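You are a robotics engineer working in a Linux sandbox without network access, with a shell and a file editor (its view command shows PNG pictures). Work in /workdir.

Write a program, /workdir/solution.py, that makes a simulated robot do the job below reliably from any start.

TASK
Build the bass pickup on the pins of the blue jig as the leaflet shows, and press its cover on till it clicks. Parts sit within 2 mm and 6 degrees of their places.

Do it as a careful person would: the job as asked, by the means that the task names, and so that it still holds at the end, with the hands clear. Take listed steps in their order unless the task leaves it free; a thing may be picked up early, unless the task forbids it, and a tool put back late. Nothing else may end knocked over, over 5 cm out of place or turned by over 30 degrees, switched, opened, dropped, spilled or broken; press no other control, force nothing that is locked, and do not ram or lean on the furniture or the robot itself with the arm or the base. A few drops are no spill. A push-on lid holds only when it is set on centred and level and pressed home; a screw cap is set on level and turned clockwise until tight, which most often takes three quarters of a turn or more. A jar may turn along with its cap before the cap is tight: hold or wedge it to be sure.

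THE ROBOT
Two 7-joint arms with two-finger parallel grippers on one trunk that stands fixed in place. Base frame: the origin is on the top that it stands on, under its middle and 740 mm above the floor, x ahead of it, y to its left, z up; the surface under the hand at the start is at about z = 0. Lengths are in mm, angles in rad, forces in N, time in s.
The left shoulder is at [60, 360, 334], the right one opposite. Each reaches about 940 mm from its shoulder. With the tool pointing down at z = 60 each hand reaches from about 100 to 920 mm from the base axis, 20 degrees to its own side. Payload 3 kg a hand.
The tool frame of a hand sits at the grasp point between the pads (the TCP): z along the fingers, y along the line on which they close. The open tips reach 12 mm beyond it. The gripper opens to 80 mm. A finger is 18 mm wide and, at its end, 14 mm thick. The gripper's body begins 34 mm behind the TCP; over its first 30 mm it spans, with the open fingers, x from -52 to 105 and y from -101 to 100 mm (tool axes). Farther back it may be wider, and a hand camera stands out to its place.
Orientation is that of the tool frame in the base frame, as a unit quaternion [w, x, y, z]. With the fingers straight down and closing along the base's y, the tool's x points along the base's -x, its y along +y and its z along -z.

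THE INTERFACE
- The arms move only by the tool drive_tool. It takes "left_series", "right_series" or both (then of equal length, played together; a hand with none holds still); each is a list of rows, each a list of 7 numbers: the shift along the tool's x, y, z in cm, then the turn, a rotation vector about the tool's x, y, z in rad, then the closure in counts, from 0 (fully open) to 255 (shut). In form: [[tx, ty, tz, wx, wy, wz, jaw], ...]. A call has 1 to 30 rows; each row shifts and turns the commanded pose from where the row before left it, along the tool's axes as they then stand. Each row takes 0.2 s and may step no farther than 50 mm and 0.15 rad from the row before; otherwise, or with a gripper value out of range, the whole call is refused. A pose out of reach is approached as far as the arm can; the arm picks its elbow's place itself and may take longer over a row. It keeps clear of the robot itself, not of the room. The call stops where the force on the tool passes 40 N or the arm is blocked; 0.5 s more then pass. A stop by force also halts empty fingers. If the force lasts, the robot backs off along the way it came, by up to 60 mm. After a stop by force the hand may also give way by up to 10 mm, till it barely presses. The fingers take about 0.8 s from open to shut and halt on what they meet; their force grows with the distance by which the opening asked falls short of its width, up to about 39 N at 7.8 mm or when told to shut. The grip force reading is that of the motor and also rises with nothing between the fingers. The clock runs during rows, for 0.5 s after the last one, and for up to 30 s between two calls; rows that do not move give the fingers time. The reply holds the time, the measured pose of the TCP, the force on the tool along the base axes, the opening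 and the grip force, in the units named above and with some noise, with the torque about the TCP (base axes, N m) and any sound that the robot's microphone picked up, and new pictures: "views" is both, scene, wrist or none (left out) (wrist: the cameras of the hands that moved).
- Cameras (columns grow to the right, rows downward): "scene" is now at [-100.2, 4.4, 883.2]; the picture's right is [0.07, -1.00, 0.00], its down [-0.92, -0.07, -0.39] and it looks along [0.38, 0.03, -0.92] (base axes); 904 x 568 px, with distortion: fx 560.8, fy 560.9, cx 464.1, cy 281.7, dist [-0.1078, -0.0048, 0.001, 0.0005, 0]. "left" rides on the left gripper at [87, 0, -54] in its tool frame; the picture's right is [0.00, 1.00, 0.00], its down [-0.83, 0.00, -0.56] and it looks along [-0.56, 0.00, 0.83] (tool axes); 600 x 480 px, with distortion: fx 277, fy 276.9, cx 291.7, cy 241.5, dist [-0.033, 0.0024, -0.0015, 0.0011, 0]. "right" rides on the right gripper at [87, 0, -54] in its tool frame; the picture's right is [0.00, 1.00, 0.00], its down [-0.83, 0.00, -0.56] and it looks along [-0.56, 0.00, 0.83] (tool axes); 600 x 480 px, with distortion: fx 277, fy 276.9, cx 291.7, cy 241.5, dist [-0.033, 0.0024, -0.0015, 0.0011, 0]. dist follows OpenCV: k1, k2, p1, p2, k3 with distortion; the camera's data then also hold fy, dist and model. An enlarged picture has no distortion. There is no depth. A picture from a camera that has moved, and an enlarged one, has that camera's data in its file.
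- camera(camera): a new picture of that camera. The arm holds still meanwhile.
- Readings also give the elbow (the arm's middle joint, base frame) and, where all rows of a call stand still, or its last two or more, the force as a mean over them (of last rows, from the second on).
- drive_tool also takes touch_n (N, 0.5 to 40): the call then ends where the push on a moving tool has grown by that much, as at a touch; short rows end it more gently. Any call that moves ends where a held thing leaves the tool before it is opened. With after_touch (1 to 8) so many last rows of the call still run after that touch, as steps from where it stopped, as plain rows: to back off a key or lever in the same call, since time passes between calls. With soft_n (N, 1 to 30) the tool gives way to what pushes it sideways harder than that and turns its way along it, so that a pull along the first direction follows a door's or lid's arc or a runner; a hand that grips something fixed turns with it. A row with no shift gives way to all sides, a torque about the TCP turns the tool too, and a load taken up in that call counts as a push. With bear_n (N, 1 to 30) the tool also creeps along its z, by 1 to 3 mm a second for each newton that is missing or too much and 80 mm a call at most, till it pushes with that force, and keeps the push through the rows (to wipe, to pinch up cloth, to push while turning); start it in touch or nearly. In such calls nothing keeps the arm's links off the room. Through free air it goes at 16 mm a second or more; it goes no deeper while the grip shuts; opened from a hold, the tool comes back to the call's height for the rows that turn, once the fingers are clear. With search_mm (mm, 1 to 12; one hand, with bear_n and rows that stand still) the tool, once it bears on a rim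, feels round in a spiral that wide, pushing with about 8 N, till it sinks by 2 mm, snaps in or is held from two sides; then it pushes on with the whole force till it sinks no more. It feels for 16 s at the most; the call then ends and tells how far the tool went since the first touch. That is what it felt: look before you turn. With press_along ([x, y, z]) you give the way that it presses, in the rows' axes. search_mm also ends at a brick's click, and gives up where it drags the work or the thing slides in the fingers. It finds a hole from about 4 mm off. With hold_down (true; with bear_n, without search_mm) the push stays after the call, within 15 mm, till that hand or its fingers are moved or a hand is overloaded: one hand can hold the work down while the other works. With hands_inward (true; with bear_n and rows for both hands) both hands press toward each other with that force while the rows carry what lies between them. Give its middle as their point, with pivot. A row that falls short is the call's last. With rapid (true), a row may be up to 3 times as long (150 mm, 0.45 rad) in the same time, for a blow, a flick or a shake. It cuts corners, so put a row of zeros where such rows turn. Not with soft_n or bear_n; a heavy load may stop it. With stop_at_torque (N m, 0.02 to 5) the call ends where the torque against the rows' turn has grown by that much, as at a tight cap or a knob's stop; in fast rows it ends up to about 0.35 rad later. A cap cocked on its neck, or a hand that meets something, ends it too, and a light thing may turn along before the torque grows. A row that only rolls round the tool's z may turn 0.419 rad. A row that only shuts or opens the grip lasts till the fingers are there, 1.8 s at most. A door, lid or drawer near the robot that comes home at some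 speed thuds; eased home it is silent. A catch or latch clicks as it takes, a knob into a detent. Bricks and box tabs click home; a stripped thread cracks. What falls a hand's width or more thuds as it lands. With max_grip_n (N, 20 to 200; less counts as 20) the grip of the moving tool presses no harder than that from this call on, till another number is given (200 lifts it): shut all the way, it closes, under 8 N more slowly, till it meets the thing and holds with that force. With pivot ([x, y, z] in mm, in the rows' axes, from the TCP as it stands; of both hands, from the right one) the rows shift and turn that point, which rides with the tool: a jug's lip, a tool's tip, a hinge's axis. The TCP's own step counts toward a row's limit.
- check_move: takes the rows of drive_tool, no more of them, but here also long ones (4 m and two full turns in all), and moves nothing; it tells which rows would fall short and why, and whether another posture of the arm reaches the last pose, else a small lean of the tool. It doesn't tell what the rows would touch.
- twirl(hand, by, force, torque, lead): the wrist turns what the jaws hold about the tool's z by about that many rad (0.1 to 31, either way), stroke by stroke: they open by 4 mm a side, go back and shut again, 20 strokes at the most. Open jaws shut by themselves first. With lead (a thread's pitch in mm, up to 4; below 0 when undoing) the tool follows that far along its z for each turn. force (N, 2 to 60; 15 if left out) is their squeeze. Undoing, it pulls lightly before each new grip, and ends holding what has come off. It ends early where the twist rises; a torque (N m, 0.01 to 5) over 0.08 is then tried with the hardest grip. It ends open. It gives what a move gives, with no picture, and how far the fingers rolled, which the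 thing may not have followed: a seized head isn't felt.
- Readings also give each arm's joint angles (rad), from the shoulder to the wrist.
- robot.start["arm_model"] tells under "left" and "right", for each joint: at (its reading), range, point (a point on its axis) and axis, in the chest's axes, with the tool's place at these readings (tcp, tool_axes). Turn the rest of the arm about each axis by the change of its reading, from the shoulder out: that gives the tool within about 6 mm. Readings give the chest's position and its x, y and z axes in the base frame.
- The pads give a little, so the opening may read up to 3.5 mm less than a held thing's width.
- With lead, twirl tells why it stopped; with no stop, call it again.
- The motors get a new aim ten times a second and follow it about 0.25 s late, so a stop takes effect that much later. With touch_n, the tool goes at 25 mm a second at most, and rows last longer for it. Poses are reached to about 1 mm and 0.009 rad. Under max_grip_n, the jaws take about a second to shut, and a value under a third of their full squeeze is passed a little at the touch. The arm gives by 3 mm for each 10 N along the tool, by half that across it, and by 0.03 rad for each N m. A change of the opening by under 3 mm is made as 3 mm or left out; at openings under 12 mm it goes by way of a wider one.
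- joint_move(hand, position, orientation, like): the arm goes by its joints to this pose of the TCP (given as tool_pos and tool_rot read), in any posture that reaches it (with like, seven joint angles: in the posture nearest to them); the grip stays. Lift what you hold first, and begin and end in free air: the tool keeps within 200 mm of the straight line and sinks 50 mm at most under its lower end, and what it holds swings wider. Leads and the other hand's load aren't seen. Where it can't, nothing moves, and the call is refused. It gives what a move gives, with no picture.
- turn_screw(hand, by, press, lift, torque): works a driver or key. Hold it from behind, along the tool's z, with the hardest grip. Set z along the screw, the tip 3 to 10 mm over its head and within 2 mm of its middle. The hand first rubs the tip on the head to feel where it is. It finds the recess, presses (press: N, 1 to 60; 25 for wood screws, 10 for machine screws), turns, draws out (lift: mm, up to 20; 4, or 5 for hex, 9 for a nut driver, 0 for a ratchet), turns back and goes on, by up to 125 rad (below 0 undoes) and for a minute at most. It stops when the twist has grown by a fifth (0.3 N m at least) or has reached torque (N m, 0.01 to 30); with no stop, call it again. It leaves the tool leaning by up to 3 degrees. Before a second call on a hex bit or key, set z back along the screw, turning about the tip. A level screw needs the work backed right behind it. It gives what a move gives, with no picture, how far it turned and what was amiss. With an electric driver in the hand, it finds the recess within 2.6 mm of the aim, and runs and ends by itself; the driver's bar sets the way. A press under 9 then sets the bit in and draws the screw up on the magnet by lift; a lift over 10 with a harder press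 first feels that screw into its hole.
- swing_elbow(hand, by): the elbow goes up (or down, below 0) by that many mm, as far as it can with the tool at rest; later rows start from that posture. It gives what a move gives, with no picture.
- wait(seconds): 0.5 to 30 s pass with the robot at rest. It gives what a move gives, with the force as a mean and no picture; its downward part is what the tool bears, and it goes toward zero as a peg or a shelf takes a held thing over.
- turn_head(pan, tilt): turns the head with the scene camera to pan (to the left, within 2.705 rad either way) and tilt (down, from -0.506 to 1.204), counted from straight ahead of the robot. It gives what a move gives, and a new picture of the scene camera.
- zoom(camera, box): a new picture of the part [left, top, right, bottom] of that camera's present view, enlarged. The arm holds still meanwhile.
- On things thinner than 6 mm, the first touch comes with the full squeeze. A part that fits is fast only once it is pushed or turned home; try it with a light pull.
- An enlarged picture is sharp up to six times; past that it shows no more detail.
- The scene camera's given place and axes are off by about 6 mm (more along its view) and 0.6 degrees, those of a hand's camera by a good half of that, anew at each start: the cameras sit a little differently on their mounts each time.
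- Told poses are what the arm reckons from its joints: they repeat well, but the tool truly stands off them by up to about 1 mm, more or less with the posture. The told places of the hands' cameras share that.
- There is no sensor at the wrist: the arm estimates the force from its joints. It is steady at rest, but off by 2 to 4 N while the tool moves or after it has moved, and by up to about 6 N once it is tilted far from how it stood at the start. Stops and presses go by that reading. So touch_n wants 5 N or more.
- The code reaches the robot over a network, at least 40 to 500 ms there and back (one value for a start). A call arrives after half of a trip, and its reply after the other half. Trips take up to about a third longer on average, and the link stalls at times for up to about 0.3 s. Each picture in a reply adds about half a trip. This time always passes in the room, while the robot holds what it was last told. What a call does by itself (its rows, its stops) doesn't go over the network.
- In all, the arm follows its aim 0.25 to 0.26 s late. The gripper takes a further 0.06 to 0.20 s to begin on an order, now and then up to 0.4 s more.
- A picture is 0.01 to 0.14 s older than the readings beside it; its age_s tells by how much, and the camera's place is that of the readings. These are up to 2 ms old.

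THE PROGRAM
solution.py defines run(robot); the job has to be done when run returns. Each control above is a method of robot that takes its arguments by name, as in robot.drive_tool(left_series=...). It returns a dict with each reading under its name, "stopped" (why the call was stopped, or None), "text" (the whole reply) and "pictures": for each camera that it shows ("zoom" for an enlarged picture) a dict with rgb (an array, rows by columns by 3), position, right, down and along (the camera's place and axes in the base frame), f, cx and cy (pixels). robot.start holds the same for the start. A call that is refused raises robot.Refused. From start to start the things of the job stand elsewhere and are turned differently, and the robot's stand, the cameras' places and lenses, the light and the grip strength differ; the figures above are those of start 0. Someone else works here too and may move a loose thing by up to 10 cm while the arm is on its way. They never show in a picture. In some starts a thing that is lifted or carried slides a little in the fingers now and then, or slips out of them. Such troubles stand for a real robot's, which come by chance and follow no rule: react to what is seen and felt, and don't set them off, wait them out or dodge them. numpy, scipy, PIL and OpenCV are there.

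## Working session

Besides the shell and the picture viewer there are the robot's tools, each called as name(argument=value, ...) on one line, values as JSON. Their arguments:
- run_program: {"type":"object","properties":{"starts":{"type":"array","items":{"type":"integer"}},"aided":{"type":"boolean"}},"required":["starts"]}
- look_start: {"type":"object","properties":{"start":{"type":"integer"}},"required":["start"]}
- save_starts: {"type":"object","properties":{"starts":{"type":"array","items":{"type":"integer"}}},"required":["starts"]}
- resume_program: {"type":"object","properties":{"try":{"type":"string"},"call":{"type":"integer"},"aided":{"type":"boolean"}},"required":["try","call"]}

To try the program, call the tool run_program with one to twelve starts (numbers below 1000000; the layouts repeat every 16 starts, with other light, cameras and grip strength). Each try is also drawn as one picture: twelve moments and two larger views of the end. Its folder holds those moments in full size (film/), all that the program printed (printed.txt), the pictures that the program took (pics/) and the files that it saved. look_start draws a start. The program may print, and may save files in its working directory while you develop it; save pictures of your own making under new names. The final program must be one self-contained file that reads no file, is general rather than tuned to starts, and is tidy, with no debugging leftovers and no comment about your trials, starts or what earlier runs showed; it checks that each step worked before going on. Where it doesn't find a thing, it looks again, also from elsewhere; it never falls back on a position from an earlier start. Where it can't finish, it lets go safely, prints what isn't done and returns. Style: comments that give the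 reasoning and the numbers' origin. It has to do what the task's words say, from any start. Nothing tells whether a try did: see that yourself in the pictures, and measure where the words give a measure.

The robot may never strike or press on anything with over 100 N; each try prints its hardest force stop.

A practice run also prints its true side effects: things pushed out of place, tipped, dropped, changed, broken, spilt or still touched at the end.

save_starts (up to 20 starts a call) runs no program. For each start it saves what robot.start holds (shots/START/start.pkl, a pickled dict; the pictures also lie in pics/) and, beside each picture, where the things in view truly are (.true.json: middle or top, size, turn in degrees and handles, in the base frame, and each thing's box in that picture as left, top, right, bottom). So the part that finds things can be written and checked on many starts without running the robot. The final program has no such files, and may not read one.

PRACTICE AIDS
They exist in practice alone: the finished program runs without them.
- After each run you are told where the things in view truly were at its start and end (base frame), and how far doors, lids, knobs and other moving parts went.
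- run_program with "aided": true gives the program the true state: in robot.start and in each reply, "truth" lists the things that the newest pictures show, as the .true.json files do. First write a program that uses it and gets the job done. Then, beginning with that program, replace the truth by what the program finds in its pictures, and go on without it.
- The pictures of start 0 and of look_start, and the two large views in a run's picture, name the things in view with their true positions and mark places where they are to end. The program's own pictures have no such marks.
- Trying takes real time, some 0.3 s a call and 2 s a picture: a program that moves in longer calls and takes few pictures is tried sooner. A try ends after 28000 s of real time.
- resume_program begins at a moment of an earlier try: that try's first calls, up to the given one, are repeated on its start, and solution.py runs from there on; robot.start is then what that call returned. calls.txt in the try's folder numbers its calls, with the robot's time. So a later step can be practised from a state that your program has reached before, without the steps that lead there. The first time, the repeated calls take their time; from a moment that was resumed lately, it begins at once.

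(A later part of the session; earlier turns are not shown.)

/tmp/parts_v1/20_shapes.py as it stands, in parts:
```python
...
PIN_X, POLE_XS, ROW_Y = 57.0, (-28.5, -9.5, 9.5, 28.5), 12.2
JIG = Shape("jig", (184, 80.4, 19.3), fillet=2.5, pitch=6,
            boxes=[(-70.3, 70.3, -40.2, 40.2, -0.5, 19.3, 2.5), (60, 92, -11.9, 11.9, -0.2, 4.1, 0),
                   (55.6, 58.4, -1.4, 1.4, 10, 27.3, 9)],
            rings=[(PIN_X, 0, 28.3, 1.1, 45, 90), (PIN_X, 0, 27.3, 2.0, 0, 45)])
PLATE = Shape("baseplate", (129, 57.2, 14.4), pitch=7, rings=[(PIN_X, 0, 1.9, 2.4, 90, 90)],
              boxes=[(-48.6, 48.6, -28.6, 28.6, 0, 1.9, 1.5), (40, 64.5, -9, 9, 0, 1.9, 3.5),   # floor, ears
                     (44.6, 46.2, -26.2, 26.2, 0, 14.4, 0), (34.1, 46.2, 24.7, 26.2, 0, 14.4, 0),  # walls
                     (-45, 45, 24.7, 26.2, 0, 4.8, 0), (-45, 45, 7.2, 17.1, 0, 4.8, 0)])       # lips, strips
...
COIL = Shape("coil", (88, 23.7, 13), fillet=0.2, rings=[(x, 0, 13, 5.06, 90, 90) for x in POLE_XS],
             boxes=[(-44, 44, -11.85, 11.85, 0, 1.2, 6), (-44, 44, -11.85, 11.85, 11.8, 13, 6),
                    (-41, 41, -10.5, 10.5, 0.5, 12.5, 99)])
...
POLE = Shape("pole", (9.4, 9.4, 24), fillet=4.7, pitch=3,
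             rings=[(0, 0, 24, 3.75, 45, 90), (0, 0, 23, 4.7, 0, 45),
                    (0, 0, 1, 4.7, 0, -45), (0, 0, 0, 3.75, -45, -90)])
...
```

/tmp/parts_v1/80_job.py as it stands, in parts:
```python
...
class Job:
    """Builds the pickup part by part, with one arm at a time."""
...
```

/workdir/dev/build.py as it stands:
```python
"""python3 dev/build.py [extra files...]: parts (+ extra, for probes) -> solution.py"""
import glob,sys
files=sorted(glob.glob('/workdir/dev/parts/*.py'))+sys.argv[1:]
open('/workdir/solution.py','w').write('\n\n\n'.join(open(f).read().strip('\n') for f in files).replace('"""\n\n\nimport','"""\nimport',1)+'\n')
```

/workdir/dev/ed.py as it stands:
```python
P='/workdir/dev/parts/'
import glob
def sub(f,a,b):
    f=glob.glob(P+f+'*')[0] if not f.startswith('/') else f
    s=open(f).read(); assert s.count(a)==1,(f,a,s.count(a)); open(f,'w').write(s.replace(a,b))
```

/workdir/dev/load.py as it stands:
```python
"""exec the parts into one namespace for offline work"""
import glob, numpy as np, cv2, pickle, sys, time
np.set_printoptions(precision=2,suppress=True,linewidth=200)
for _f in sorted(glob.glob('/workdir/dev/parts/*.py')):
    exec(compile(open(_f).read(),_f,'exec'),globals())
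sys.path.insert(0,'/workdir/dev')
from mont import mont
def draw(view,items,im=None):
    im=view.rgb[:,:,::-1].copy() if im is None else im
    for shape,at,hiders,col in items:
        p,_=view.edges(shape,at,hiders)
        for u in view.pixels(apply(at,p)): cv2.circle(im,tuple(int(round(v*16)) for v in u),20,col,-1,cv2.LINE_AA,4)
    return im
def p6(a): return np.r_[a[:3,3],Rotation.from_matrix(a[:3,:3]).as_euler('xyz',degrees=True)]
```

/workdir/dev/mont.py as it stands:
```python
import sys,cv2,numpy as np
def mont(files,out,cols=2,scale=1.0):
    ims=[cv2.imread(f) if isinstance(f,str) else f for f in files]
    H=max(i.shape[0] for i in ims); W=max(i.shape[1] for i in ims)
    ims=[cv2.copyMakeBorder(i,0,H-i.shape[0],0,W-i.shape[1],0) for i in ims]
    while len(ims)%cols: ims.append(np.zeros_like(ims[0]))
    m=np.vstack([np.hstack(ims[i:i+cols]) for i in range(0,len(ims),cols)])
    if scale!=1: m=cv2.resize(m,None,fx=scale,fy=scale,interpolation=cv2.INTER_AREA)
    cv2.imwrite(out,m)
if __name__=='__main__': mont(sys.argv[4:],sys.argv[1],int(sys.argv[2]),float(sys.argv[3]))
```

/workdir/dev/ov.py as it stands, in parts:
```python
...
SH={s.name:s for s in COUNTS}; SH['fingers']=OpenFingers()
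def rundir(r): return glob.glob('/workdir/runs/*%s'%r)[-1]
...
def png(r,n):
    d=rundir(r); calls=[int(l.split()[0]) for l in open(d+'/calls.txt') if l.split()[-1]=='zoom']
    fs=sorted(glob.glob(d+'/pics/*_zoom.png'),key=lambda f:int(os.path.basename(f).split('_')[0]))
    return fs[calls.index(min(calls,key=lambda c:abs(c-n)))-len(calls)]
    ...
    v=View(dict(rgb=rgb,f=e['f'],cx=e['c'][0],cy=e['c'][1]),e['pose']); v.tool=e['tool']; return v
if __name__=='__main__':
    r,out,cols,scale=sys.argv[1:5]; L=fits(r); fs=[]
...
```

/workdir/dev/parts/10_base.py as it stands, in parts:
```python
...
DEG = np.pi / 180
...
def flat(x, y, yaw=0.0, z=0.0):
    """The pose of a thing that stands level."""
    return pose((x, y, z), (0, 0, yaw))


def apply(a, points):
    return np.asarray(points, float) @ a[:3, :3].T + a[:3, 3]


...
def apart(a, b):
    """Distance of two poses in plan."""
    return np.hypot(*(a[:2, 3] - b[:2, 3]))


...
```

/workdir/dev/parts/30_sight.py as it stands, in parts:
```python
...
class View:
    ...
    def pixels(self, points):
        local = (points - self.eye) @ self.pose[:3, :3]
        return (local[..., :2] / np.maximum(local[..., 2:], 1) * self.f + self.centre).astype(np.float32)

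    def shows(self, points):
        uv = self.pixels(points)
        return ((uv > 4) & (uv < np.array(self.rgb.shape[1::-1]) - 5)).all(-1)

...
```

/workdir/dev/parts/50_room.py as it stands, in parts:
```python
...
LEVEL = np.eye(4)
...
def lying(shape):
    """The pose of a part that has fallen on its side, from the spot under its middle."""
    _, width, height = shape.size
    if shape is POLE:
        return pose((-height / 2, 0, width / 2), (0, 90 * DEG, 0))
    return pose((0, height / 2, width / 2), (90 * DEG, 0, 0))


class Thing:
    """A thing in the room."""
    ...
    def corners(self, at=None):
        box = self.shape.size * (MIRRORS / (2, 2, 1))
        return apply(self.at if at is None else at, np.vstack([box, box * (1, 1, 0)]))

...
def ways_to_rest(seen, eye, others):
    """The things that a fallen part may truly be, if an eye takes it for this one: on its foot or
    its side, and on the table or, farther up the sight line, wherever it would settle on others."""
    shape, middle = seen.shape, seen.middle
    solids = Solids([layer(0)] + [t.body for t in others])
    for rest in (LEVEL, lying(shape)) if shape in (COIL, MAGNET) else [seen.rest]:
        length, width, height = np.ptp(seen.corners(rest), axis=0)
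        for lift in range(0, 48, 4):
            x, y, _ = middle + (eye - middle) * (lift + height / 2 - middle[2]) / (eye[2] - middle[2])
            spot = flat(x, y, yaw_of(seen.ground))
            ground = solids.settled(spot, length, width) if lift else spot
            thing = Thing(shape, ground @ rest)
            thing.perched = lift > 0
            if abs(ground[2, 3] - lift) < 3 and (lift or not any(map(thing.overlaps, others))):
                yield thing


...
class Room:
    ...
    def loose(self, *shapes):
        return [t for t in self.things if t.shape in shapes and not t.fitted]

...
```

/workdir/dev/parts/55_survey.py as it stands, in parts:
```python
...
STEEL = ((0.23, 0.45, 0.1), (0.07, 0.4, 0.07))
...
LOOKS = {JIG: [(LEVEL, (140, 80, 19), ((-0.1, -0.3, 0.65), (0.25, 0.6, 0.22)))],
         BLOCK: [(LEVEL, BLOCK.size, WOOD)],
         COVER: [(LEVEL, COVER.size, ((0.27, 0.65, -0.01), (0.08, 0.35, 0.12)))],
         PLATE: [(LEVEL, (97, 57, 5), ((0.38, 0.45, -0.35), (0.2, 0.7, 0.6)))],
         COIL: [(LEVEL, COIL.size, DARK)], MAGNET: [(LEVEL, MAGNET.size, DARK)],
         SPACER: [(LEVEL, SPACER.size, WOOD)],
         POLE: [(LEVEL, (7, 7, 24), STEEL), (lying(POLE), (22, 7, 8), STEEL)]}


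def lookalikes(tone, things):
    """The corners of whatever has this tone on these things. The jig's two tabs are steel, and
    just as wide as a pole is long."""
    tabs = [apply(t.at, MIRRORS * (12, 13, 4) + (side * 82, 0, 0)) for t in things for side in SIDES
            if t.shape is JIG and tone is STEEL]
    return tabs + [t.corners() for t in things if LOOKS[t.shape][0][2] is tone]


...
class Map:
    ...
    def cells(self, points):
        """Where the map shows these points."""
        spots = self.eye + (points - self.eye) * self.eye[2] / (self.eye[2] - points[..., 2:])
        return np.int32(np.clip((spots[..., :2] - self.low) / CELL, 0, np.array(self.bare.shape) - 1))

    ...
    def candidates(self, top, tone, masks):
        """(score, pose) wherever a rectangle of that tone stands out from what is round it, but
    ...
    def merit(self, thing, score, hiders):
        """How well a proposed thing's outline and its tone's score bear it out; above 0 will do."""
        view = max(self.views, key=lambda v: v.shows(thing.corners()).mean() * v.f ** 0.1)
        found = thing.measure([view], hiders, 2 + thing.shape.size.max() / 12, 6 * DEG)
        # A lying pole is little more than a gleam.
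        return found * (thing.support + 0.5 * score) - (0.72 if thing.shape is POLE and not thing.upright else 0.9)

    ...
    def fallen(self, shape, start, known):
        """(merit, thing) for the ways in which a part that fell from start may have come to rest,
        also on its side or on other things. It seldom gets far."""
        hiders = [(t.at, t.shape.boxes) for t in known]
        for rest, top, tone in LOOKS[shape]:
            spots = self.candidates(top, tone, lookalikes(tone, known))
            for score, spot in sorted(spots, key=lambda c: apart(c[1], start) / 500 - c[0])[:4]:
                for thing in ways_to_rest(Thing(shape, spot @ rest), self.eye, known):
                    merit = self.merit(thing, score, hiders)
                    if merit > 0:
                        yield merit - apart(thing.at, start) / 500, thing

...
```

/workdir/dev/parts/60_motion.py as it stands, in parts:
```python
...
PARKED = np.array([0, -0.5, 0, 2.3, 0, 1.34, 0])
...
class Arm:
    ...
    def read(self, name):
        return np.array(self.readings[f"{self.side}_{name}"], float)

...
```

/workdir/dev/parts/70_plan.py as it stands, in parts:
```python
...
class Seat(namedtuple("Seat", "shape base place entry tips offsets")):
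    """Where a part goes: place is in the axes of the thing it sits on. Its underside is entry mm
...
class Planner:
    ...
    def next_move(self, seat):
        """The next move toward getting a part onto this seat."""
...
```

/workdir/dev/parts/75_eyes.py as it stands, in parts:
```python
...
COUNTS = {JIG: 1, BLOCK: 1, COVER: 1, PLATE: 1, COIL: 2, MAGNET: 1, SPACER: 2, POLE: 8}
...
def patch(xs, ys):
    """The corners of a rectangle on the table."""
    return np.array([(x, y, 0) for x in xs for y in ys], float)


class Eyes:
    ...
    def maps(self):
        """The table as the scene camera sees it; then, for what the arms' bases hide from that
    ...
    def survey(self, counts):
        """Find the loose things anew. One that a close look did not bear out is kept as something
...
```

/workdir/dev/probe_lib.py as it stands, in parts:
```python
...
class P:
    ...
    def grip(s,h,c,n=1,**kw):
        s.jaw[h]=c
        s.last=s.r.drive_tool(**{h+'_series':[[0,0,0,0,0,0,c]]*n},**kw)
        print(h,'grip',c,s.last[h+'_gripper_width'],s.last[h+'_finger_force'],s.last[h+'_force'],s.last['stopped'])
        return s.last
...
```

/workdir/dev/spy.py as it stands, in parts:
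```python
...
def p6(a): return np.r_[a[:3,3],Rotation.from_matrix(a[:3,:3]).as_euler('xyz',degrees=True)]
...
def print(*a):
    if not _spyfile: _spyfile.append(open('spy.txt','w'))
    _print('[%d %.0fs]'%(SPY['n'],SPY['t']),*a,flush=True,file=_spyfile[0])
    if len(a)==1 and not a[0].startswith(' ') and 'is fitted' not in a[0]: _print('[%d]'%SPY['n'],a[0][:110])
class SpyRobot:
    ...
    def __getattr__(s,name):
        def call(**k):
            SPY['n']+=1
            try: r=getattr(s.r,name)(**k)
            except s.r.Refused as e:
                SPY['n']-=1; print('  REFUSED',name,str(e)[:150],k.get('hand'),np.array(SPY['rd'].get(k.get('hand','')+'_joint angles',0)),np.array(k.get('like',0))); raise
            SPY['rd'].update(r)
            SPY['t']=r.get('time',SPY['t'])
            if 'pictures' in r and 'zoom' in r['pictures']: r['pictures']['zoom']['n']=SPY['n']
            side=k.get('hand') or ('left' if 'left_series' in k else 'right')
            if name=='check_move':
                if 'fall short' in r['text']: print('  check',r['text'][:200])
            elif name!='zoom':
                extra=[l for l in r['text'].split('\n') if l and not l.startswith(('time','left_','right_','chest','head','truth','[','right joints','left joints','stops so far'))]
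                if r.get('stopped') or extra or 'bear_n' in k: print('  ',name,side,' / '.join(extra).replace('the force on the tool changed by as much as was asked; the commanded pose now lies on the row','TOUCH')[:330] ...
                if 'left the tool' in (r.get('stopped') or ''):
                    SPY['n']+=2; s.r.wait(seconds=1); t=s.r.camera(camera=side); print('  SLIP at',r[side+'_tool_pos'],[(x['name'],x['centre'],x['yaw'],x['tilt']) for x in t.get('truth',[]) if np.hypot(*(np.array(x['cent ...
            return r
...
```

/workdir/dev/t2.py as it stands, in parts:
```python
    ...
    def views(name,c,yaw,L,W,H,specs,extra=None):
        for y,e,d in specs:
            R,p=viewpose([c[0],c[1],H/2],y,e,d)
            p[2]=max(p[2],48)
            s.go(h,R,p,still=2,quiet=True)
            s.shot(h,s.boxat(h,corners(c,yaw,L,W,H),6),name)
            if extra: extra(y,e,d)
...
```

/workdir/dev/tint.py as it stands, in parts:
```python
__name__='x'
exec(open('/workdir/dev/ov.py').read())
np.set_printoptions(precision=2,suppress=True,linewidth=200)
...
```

```bash
cd /workdir; cat dev/parts/60_motion.py; sed -n 75,140p dev/parts/30_sight.py; sed -n 232,245p runs/044_start104/calls.txt; ls runs/044_start104/pics | head -5; cat runs/044_start104/pics/243_zoom.json | head -c 600
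```

```text
# ---------------------------------------------------------------- moving an arm
class Setback(Exception):
    """A step did not work out; the job goes on from what a new look shows."""


# Where the robot says a hand camera rides, in the tool's axes.
CAMERA = pose((86.65, 0, -53.65), (0, 0, 90 * DEG)) @ pose(turn=(-34.2 * DEG, 0, 0))
# Folded up over its own side of the table, an arm hides little and is out of the other's way.
PARKED = np.array([0, -0.5, 0, 2.3, 0, 1.34, 0])
HOVER = 40.0
# The most that each joint turns in one joint_move (rad), so that it keeps to the checked route.
STRIDES = np.array([0.8, 0.8, 0.8, 0.8, 1.2, 1.2, 2.5])
RANDOM = np.random.default_rng(0)


class Arm:
    """One arm with its hand, its camera, and what it holds."""

    def __init__(self, robot, side, room, readings):
        self.robot, self.side, self.room, self.readings = robot, side, room, readings
        self.model = Kinematics(side, robot.start)
        self.other = None
        self.aim = self.tool              # the commanded pose, from which the next row counts
        self.opening = 80.0               # as commanded
        self.mount = np.eye(4)            # from the told camera to the true one
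        self.clicked = False              # a click was heard since the last thing was taken up
        self.held = self.hold = None      # a thing, and its pose in the tool's axes
        self.span = self.rest = None      # the opening on it, and how it stood on its ground

    def read(self, name):
        return np.array(self.readings[f"{self.side}_{name}"], float)

    @property
    def tool(self):
        return pose(self.read("tool_pos"), Rotation.from_quat(np.roll(self.read("tool_rot"), -1)).as_rotvec())

    @property
    def joints(self):
        return self.read("joint angles")

    @property
    def width(self):
        return float(self.read("gripper_width"))

    @property
    def parked(self):
        return abs(self.joints - PARKED).max() < 0.05

    def note(self, reply):
        self.readings.update(reply)
        self.clicked |= any(line.startswith("heard") and ("snap" in line or "click" in line)
                            for line in reply["text"].splitlines())
        thing = self.held
        if thing:
            thing.at = self.tool @ self.hold
            if self.width < self.span - 2.5 or "left the tool" in (reply["stopped"] or ""):
                self.held, self.aim = None, self.tool
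                self.room.lose(thing)
                raise Setback(f"the {thing.shape.name} slipped out of the fingers")
        return reply

    def take_up(self, thing):
        self.held, self.hold, self.clicked = thing, inverse(self.tool) @ thing.at, False
        self.span, self.rest = self.width, thing.rest

    def let_go(self, play):
        """Open by so much more than the part's width; the pads have given by about 1 mm."""
        self.held = None
        self.set_opening(self.span + 1 + play)

    # ---- straight moves
    def rows(self, legs):
        """Rows through legs of (pose, mm a row); a row turns by 0.01 rad for each of those mm."""
        rows, at, jaw = [], self.aim, round(255 * (1 - self.opening / 80))
        for goal, pace in legs:
            shift, turn = goal[:3, 3] - at[:3, 3], between(at, goal)[3:]
            count = int(max(np.linalg.norm(shift), 100 * np.linalg.norm(turn)) / pace - 0.01) + 1
            for i in range(count):
                local = shift @ (at @ pose(turn=turn * i / count))[:3, :3]
                rows.append([*(local / count / 10).tolist(), *(turn / count).tolist(), jaw])
            at = goal
        return rows

    def drive(self, *legs, **options):
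        """Move along the legs. The reply's "stopped" tells whether something ended it early."""
        rows, path = self.rows(legs), [self.aim] + [goal for goal, _ in legs]
        for first in range(0, len(rows), 30):
            reply = self.note(self.robot.drive_tool(**{self.side + "_series": rows[first:first + 30]}, **options))
            short = reply["stopped"] or "out of reach" in reply["text"]
            if short:
                break
        # After a touch the next row counts from the path, as far along as the tool got; after
        # a press or any other early end, from where the tool is.
        self.aim, tool = path[-1], self.tool
        if "row's line" in (reply["stopped"] or ""):
            line = [blend(a, b, share) for a, b in zip(path, path[1:]) for share in np.linspace(0, 1, 200)]
            self.aim = min(line, key=lambda at: np.linalg.norm(at[:3, 3] - tool[:3, 3]))
        elif short or "bear_n" in options:
            self.aim = tool
        # The robot may report a slip only in the call after the one in which the fingers showed it.
        return self.drive(*legs, **options) if "left the tool" in (reply["stopped"] or "") else reply

    def rise(self):
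        """Up by HOVER, gently at first. Right beside its own base the robot only lets a hand rise
        that also draws away."""
        away = off_column(self.aim)
        way = np.r_[0.6 * unit(away) * (np.linalg.norm(away) < 125), 1]
        if self.drive((shifted(self.aim, *6 * way), 3), (shifted(self.aim, *HOVER * way), 12))["stopped"]:
            raise Setback("the hand is caught")

    def ask(self, *poses):
        """What the robot says to straight moves through these poses."""
        return self.robot.check_move(**{self.side + "_series": self.rows([(at, np.inf) for at in poses])})["text"]

    def can_drive(self, *poses):
        return "fall short" not in self.ask(*poses)

    def may_reach(self, posture, tool):
        """Whether the robot will let the arm go to a posture, and down to a pose under it."""
        return self.self_gaps(posture, PARKED)[0] > SURE_GAP or not any(
            "no clear posture" in self.ask(at) for at in (self.model.tool(posture), tool))

    def set_opening(self, opening):
        self.opening = float(np.clip(opening, 0, 80))
        if abs(self.opening - self.width) > 1:
            # The second row allows for a gripper that begins late.
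            self.drive((self.aim, 1), (self.aim, 1))

    # ---- postures and paths
    def self_gaps(self, joints, other_joints):
        return self.model.clearance(joints, np.hstack(self.other.model.spheres(other_joints))[0])

    def tool_boxes(self):
        boxes = finger_boxes(self.width)
        if self.held:
            corners = self.held.corners(self.hold)
            boxes = np.vstack([boxes, [[corners.min(0), corners.max(0)]]])
        return boxes

    def room_gaps(self, joints, solids):
        return solids.ball_gaps(np.hstack(self.model.spheres(joints)[1:]))

    def strain(self, joints):
        """How awkward postures are: the robot steers its rows toward an upright elbow, and cannot
        follow them well near the end of a joint; it refuses a wrist rolled over and bent back."""
        return (abs(joints[:, 2]) + 0.6 * abs(joints[:, 4]) + 0.15 * abs(joints[:, 0])
                + 4 * (abs(joints[:, 4]) > 1.4) * (joints[:, 5] < 0.05)
                + 6 * np.maximum(0.3 - self.model.slack(joints), 0))

    def best_postures(self, poses, solids):
        """Clear postures for a series of nearby poses, each next to the one before, and their
        cost; None if there are none."""
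        chain = cost = None
        for at in poses:
            joints = self.model.postures(at)
            if len(joints):
                own = self.self_gaps(joints, PARKED)
                joints, own = joints[own > LEAST_GAP], own[own > LEAST_GAP]
            if len(joints):
                room = self.room_gaps(joints, solids)
                extra = self.strain(joints) + squeeze(own) + 0.1 * np.maximum(12 - room, 0)
                joints, extra = joints[room > 3], extra[room > 3]
            if not len(joints):
                return None
            if chain is None:
                chain, cost = joints[:, None], extra
                continue
            change = abs(joints[:, None] - chain[:, -1]).max(2)
            total = cost + np.where(change < 0.6, change, np.inf)
            chain, cost = np.concatenate([chain[total.argmin(1)], joints[:, None]], 1), total.min(1) + extra
        return (chain[cost.argmin()], cost.min() / len(poses)) if np.isfinite(cost.min()) else None

    def margins(self, joints, obstacles):
        """By how much each posture is clearer than a passing arm needs to be: of the robot itself,
        and with its links and its fingers of each of the obstacles."""
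        origins, axes = self.model.frames(joints)
        tools = np.tile(np.eye(4), (len(joints), 1, 1))
        tools[:, :3, :3], tools[:, :3, 3] = axes[6], origins[6]
        return np.transpose([self.self_gaps(joints, self.other.joints) - SURE_GAP]
                            + [self.room_gaps(joints, solids) - 35 for solids in obstacles]
                            + [solids.box_gaps(tools, self.tool_boxes()) - 15 for solids in obstacles])

    def route(self, goal, refused):
        """A short chain of postures to the goal whose straight joint moves are clear: a lazy
        search through the two ends lifted, and more and more postures drawn round them."""
        # Kept 15 mm over a floor at 15, the hand also clears parts that were moved unseen.
        obstacles, start = (Solids([layer(15)]), self.room.solids(self.held)), self.joints
        nodes = [start, goal]
        for end, lift in itertools.product((start, goal), (35, 100)):
            near = self.model.postures(shifted(self.model.tool(end), z=lift))
            nodes += sorted(near[abs(near - end).max(1) < 0.8], key=lambda joints: abs(joints - end).max())[:1]
        # An end may be closer to things than a passing arm should be; no closer, then, near it.
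        allowed = np.minimum(self.margins(np.array([start, goal]), obstacles), 0) - 1
        known = {}

        def clear(a, b):
            if not any(abs(np.r_[a, b] - move).max() < 0.1 for move in refused):
                line = np.linspace(a, b, int(abs(b - a).max() / 0.04) + 2)
                near = np.clip(2 - 3 * abs(line[:, None] - np.array([start, goal])).max(2), 0, 1)
                return (self.margins(line, obstacles) > (near[..., None] * allowed).min(1)).all()

        for spread in (0, 0.2, 0.4, 0.6, 0.9):
            if spread:
                drawn = RANDOM.dirichlet((0.6, 0.6, 0.6), 60) @ [start, goal, PARKED]
                drawn += spread * RANDOM.normal(size=drawn.shape)
                drawn = np.clip(drawn, self.model.limits[0] + 0.1, self.model.limits[1] - 0.1)
                nodes += list(drawn[(self.margins(drawn, obstacles) > 0).all(1)][:25])
            lengths = 0.3 + np.linalg.norm((np.array(nodes)[:, None] - nodes) * (2, 2, 1.5, 2, 1, 1, 0.5), axis=2)
            for _ in range(150):
                for (i, j), good in known.items():
                    lengths[i, j] *= bool(good)
                before = dijkstra(lengths, indices=0, return_predecessors=True)[1]
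                if before[1] < 0:
                    break
                path = [1]
                while path[0]:
                    path.insert(0, before[path[0]])
                for i, j in zip(path, path[1:]):
                    if (i, j) not in known:
                        known[i, j] = clear(nodes[i], nodes[j])
                    if not known[i, j]:
                        break
                else:
                    return [nodes[i] for i in path[1:]]
        raise Setback("no clear way for the arm")

    def travel(self, goal):
        """Go to a posture by the joints. joint_move knows nothing of the room and picks its own
        way, so it gets short pieces of a checked route."""
        refused = []
        for attempt in range(8):
            if abs(goal - self.joints).max() < 0.03:
                return
            for node in self.route(goal, refused):
                start = self.joints
                pieces = np.linspace(start, node, int((abs(node - start) / STRIDES).max()) + 2)[1:]
                if not all(self.stride(piece, wary=attempt < 5) for piece in pieces):
                    refused.append(np.r_[start, node])
                    break
            if abs(between(self.aim, self.model.tool(goal))).max() < 0.01:
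                # joint_move answers while the arm is still up to 1.5 mm from rest.
                self.note(self.robot.wait(seconds=0.5))
                return
        raise Setback("the robot finds no way there")

    def stride(self, joints, wary):
        """Go one piece of a route; whether the arm got to that posture. Right beside the robot,
        joint_move may refuse or swing far off the line, so rows follow the line there instead."""
        line = np.linspace(self.joints, joints, 7)
        poses, reply = [self.model.tool(step) for step in line[1:]], None
        if not wary or self.self_gaps(line, self.other.joints).min() > SURE_GAP:
            with contextlib.suppress(self.robot.Refused):
                reply = self.note(self.robot.joint_move(
                    hand=self.side, position=poses[-1][:3, 3].tolist(), like=joints.tolist(),
                    orientation=np.roll(Rotation.from_matrix(poses[-1][:3, :3]).as_quat(), 1).tolist()))
                self.aim = self.tool if reply["stopped"] else poses[-1]
        if not reply and self.can_drive(*poses):
            reply = self.drive(*[(at, 12) for at in poses])
        if reply and reply["stopped"]:
            raise Setback(f"the arm was stopped on its way: {reply['stopped']}")
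        # In rows the arm picks its own elbow, and the rest of the route may no longer hold.
        return reply and abs(self.joints - joints).max() < 0.2

    # ---- the hand's camera
    def look(self, points, border=8.0):
        """An enlarged view of these points and border mm round them."""
        camera = self.tool @ CAMERA @ self.mount
        local = apply(inverse(camera), points)
        local[:, 2] = np.maximum(local[:, 2], 10)
        lens = self.robot.start["pictures"][self.side]
        size = np.array(lens["rgb"].shape[1::-1])
        scale = lens["f"] / local[:, 2:]
        uv = local[:, :2] * scale + (lens["cx"], lens["cy"])
        low, high = (uv - border * scale).min(0), (uv + border * scale).max(0)
        # Past six times a picture gains nothing.
        span = size * np.clip(((high - low) / size).max(), 1 / 6, 1)
        corner = np.clip((low + high - span) / 2, 0, size - span)
        picture = self.robot.zoom(camera=self.side, box=np.r_[corner, corner + span].tolist())["pictures"]["zoom"]
        # The picture's axes are told more finely than the tool's; its place is taken from the
        # tool's, so that both share one error.
        camera = told_camera(picture)
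        camera[:3, 3] = self.read("tool_pos") + camera[:3, :3] @ CAMERA[:3, :3].T @ CAMERA[:3, 3]
        tool = camera @ inverse(CAMERA)
        view = View(picture, camera @ self.mount, [(tool, finger_boxes(self.width))])
        view.tool = tool
        return view

        uv = ((view.pixels(apply(at, points) + grid[:, None]) + 0.5) * shrink).astype(int)
        uv = np.clip(uv, 0, np.array(maps.shape[:0:-1]) - 1)
        # Where the outline leaves a direction open, the guess stands.
        score = maps[kind, uv[..., 1], uv[..., 0]] @ shares(along) - 0.02 * np.linalg.norm(grid, axis=1) / radius
        if score.max() > best[0]:
            best = (score.max(), shifted(at, *grid[score.argmax()]))
    return best[1]


def shares(along):
    """Weights that add up to 1 and keep a bar's long edges from outvoting its ends."""
    weight = 1 / np.sqrt(((along @ along.T) ** 2).sum(1))
    return weight / weight.sum()


def fit(shape, guess, doubt, views, hiders=(), reach=1.5):
    """Pull a shape's outline onto the nearest edges in the views, from up to reach mm away.

    doubt says how far the guess may be off: mm along and degrees about the shape's axes.
    Returns the pose and its support, the share of the outline that lies on an edge."""
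    trust = 1 / (np.array(doubt) * (1, 1, 1, DEG, DEG, DEG)) ** 2
    at, support = guess, 0.0
    for span in np.r_[reach, np.geomspace(reach, 0.25, 6), 0.25]:
        normal, pull = np.diag(trust), -trust * between(guess, at)
        hits, directions = [], []
        for view in views:
            points, along = view.edges(shape, at, hiders)
            if not len(points):
                continue
            pixel = 1 / view.scale(apply(at, points.mean(0)))
            width = span + 0.5 * pixel
            across = unit(np.cross(along, points - apply(inverse(at), view.eye)))
            offset, weight = nearest_edge(view, at, points, along, across, width, pixel)
            hits.append(weight * (abs(offset) < 0.2 + pixel))
            directions.append(along)
            # 0.15 mm a point allows for shading, which shifts whole edges alike.
            weight = weight / (1 + (2 * offset / width) ** 2) / np.hypot(0.15, 0.4 * pixel) ** 2
            slope = np.c_[across, np.cross(points, across)]
            normal = normal + slope.T @ (slope * weight[:, None])
            pull = pull + slope.T @ (weight * offset)
        if sum(map(len, hits)) < 8:
            return guess, 0.0
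        at = moved(at, np.linalg.solve(normal, pull))
        support = np.concatenate(hits) @ shares(np.vstack(directions))
    return at, support


def best_fit(shape, guesses, *details):
    return max((fit(shape, guess, *details) for guess in guesses), key=lambda result: result[1])


def nearest_edge(view, at, points, along, across, width, pixel):
    """For each point, how far across its edge the picture's best step in colour lies (mm), and
    how clear that step is (0 to 1). Strong steps and near ones are preferred."""
    count = int(5 * width / pixel) + 5
    offsets = np.arange(-count, count + 1) * pixel / 2
    line = points[:, None] + across[:, None] * offsets[:, None]
    colour = np.mean([view.sample(view.image, apply(at, line + k * along[:, None]))
                      for k in np.linspace(-0.5, 0.5, 4)], axis=0)
    step = np.linalg.norm(colour[:, 4:] - colour[:, :-4], axis=2) / 2
    before, here, after, offsets = step[:, :-2], step[:, 1:-1], step[:, 2:], offsets[3:-3]
    score = ((here >= before) & (here > after)) * here / (here + 8) * np.exp(-0.5 * (offsets / width) ** 2)
    best = np.arange(len(points)), score.argmax(1)
    a, b, c = before[best], here[best], after[best]
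    offset = offsets[best[1]] + pixel / 4 * np.clip((a - c) / np.minimum(a - 2 * b + c, -1e-6), -1, 1)
    return offset, np.clip((b - 1.5) / 4, 0, 1) * (score[best] > 0.02)
232 362.6 s drive_tool
233 364.4 s joint_move
234 366.1 s joint_move
235 367.4 s wait
236 367.6 s zoom
237 368.1 s zoom
238 368.6 s zoom
239 369.0 s zoom
240 369.4 s zoom
241 376.9 s joint_move
242 380.0 s joint_move
243 381.2 s wait
244 381.4 s zoom
245 381.8 s zoom
000_left.json
000_left.png
000_right.json
000_right.png
000_scene.json
{"position": [351.9, -20.7, 142.5], "right": [1.0, 0.0015, 0.0013], "down": [0.0005, -0.8282, 0.5604], "along": [0.0019, -0.5604, -0.8282], "f": 515.1, "cx": 292.2, "cy": 88.3, "age_s": 0.033}
```

```bash
cd /workdir; cat > dev/rep.py <<'E'
"""replay of a survey's scene map: rep(run, n) -> eyes, table, state"""
exec(open('/workdir/dev/ov.py').read().split("if __name__")[0])
import json
class Fake:
    class Refused(Exception): pass
    def __init__(s,r,st):
        s.r=r; s.start=st['start']; s.n=st['n']
        s.calls=[int(l.split()[0]) for l in open(rundir(r)+'/calls.txt') if l.split()[-1]=='zoom']
    def zoom(s,camera,box):
        s.n=min(c for c in s.calls if c>s.n); f=png(s.r,s.n)
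        p=json.load(open(f[:-3]+'json')); p['rgb']=cv2.imread(f)[:,:,::-1].copy(); return dict(pictures=dict(zoom=p))
def rep(r,n):
    st=pickle.load(open(rundir(r)+'/survey%d.pkl'%n,'rb')); robot=Fake(r,st); job=Job(robot)
    def T(d):
        t=Thing(SH[d['shape']],d['at']); t.exact,t.fitted,t.perched,t.support=d['exact'],d['fitted'],d['perched'],d['support']; return t
    job.room.things=[T(d) for d in st['things']]; job.planner.ghosts=[T(d) for d in st['ghosts']]
    job.room.fallen={SH[k]:v for k,v in st['fallen'].items()}
    job.eyes.scene,job.eyes.centre,job.eyes.doubt=st['scene'],st['centre'],0.
    job.arms[0].readings.update(st['rd'])
    for a,m in zip(job.arms,st['mounts']):
        a.mount=m; a.travel=lambda g: None; a.readings[a.side+'_joint angles']=PARKED.copy()
    table=next(job.eyes.maps()); job.eyes.maps=lambda: iter([table])
    return job,table
def crop(view,c,r=90,s=3):
    uv=view.pixels(np.array([[c[0]+a*r,c[1]+b*r,0] for a in(-1,1) for b in(-1,1)],float))
    lo,hi=np.maximum(uv.min(0),0).astype(int),uv.max(0).astype(int); return lo,hi
E
grep -n "DROP\|no loose" runs/044_start104/spy.txt runs/044_start96/spy.txt | cut -c1-220; ls runs/044_start96/*.pkl
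cat > /tmp/a.py <<'E'
exec(open('/workdir/dev/rep.py').read())
for r,n in (('044_start104',235),('044_start96',47)):
    job,table=rep(r,n)
    c=list(job.room.fallen.values())[-1][:3,3]; print({k.name:v[:3,3] for k,v in job.room.fallen.items()})
    v=max(table.views[:4],key=lambda v:v.shows(patch((c[0]-60,c[0]+60),(c[1]-60,c[1]+60))).mean())
    lo,hi=crop(v,c,110); im=v.rgb[lo[1]:hi[1],lo[0]:hi[0],::-1]
    cv2.imwrite('/tmp/c%d.png'%n,cv2.resize(im,(560,560),interpolation=cv2.INTER_CUBIC))
E
OMP_NUM_THREADS=1 python3 /tmp/a.py; python3 dev/mont.py pics/m.png 2 1 /tmp/c235.png /tmp/c47.png
```

```text
runs/044_start104/spy.txt:81:[161 252s] DROP magnet at [ 192. -145.   62.]: []
runs/044_start104/spy.txt:124:[231 360s] DROP coil at [324.  10.  71.]: [('und coil', [324.0, 16.0, 12.0], -118, 90)]
runs/044_start104/spy.txt:132:[271 413s] fitting the coil: no loose coil is in sight
runs/044_start104/spy.txt:139:[306 461s] not done: DEV no loose coil is in sight, and the steps after it
runs/044_start96/spy.txt:13:[43 54s] DROP baseplate at [278.  56.  62.]: [('aseplate', [271.0, 60.0, 17.0], 78, 21)]
runs/044_start96/spy.txt:21:[83 106s] fitting the baseplate: no loose baseplate is in sight
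runs/044_start96/spy.txt:28:[118 170s] not done: DEV no loose baseplate is in sight, and the steps after it
runs/044_start96/log.pkl
runs/044_start96/survey47.pkl
runs/044_start96/survey83.pkl
{'magnet': array([ 192.31, -144.69,   58.45]), 'coil': array([324.12,   9.51,  65.  ])}
{'baseplate': array([278.07,  55.83,  54.65])}
```

View /workdir/pics/m.png

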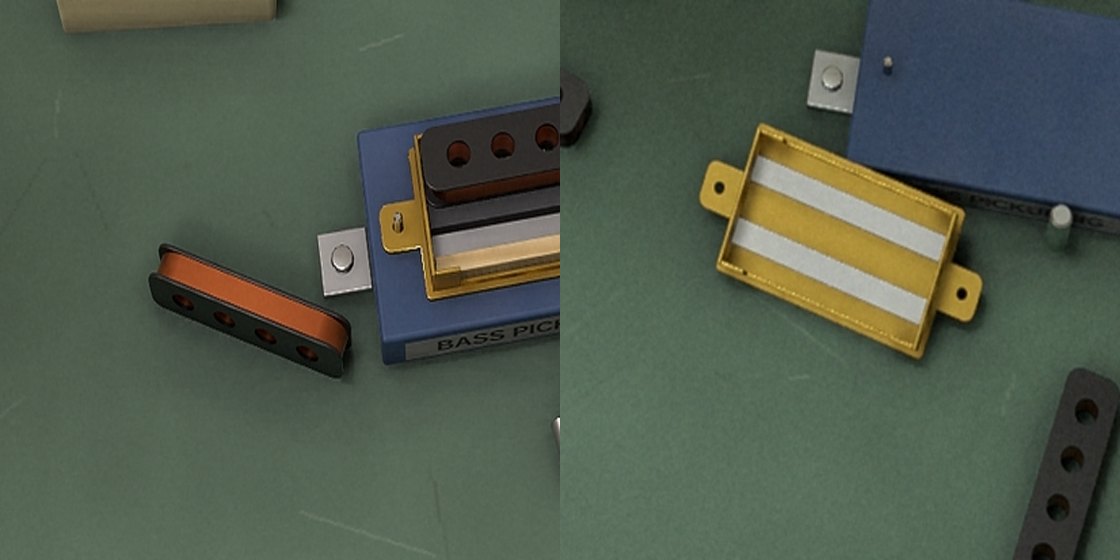

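```bash
cd /workdir; cat > /tmp/a.py <<'E'
exec(open('/workdir/dev/rep.py').read())
job,table=rep('044_start104',235)
at=flat(324,16,-118*DEG)
for dz in (22,):
  for dy in range(-9,10,3):
    pts=apply(at,[(x,dy,dz) for x in range(-30,31,5)]); t=table.tones[tuple(table.cells(pts).T)]
    print(dy,t.mean(0),t.std(0))
job,table=rep('044_start96',47)
rest,top,tone=LOOKS[PLATE][0]; known=job.room.things; start=job.room.fallen[PLATE]
hiders=[(t.at,t.shape.boxes) for t in known]
for score,spot in sorted(table.candidates(top,tone,lookalikes(tone,known)),key=lambda c: apart(c[1], start) / 500 - c[0])[:2]:
    print('cand',score,p6(spot))
    for th in ways_to_rest(Thing(PLATE,spot),table.eye,known):
        a=p6(th.at); m=table.merit(th,score,hiders); print('  ',a,m,th.support,p6(th.at))
print([ (t.shape.name,p6(t.at)) for t in known if t.shape is JIG])
E
OMP_NUM_THREADS=1 python3 /tmp/a.py
```

```text
-9 [ 0.04 -1.11 -0.04] [0.08 0.06 0.05]
-6 [ 0.66 -0.37 -0.2 ] [0.08 0.25 0.06]
-3 [ 0.87 -0.03 -0.51] [0.01 0.04 0.02]
0 [ 0.87 -0.02 -0.52] [0.01 0.05 0.02]
3 [ 0.75  0.02 -0.31] [0.04 0.12 0.06]
6 [ 0.09 -0.3   0.05] [0.04 0.17 0.02]
9 [ 0.01 -0.17  0.01] [0.02 0.25 0.02]
cand 0.53346294 [274.77  64.62   0.     0.     0.    80.  ]
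   [274.77  64.62   0.     0.     0.    80.  ] -0.9 0.5086812585386336 [274.77  64.62   0.     0.     0.    80.  ]
cand 0.34817195 [271.79  21.37   0.     0.     0.   145.  ]
   [271.79  21.37   0.     0.     0.   145.  ] -0.9 0.2299397297202094 [271.79  21.37   0.     0.     0.   145.  ]
   [266.48  21.04  12.86  -6.39   9.16 144.49] -0.9 0.203647284025035 [266.48  21.04  12.86  -6.39   9.16 144.49]
[('jig', array([340.13,  -7.66,   0.61,   0.14,   0.11,  89.96]))]
```

```bash
cd /workdir; python3 - <<'E'
exec(open('/workdir/dev/ed.py').read())
sub('55','''         POLE: [(LEVEL, (7, 7, 24), STEEL), (lying(POLE), (22, 7, 8), STEEL)]}
''','''         POLE: [(LEVEL, (7, 7, 24), STEEL), (lying(POLE), (22, 7, 8), STEEL)]}
# A coil that has fallen on its side shows its copper winding instead.
WINDING = lying(COIL), (78, 9, 22), ((0.85, 0, -0.48), (0.18, 0.45, 0.18))
''')
sub('55','''        for rest, top, tone in LOOKS[shape]:
            spots =''','''        for rest, top, tone in LOOKS[shape] + [WINDING] * (shape is COIL):
            spots =''')
sub('50','''        length, width, height = np.ptp(seen.corners(rest), axis=0)
''','''        length, width, height = np.ptp(seen.corners(rest), axis=0)
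        width += 14 * (width > 30)        # a broad part may lean on its very edge, which is unsure
''')
E
cat > /tmp/a.py <<'E'
exec(open('/workdir/dev/rep.py').read())
for r,n in (('044_start104',235),('044_start96',47)):
    job,table=rep(r,n); t0=time.time()
    job.eyes.survey(COUNTS)
    sh=list(job.room.fallen)[-1]
    print([(t.shape.name,p6(t.at),t.middle,t.perched,t.support) for t in job.room.loose(sh)],time.time()-t0)
    jig=[t for t in job.room.things if t.shape is JIG][0]
    plate=[t for t in job.room.things if t.shape is PLATE][0]
    seat=Seat(PLATE, jig, (0, 0, 19.3), entry=9, tips=4, offsets=[-38]) if sh is PLATE else Seat(COIL, plate, (0, ROW_Y, 9.8), entry=13, tips=10, offsets=[0, 19, -19])
    for a in job.arms: a.may_reach=lambda *a: True
    try:
        m=job.planner.next_move(seat); print(m.cost,m.arm.side,p6(m.grip.tool),m.grip[2:],p6(m.goal),m.seated)
    except Setback as e: print(e)
E
OMP_NUM_THREADS=1 python3 /tmp/a.py
```

```text
[('coil', array([316.54,  20.49,  12.02,  90.03,  -0.09,  62.17]), array([322.29,  17.46,  12.01]), False, np.float64(0.8647158180388131))] 4.699361562728882
0.7543055670169553 left [ 338.22    9.05   29.86 -180.      0.    152.17] (0, 0, 0.0) [294.44  32.16  12.02  90.03  -0.09  62.17] False
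[('baseplate', array([263.85,  58.74,  26.03, -21.16,  -1.12,  78.62]), array([261.28,  59.12,  32.74]), True, np.float64(0.9036584689149875))] 11.899976968765259
2.07659576602168 right [ 250.64   22.34   40.2  -158.84    1.12 -101.38] (52.4, 60.4, 0) [340.17  -7.62  19.91   0.14   0.11  89.96] True
```

```bash
cd /workdir; python3 dev/build.py dev/spy.py dev/drop.py; wc -l solution.py
```

```text
2080 solution.py
```

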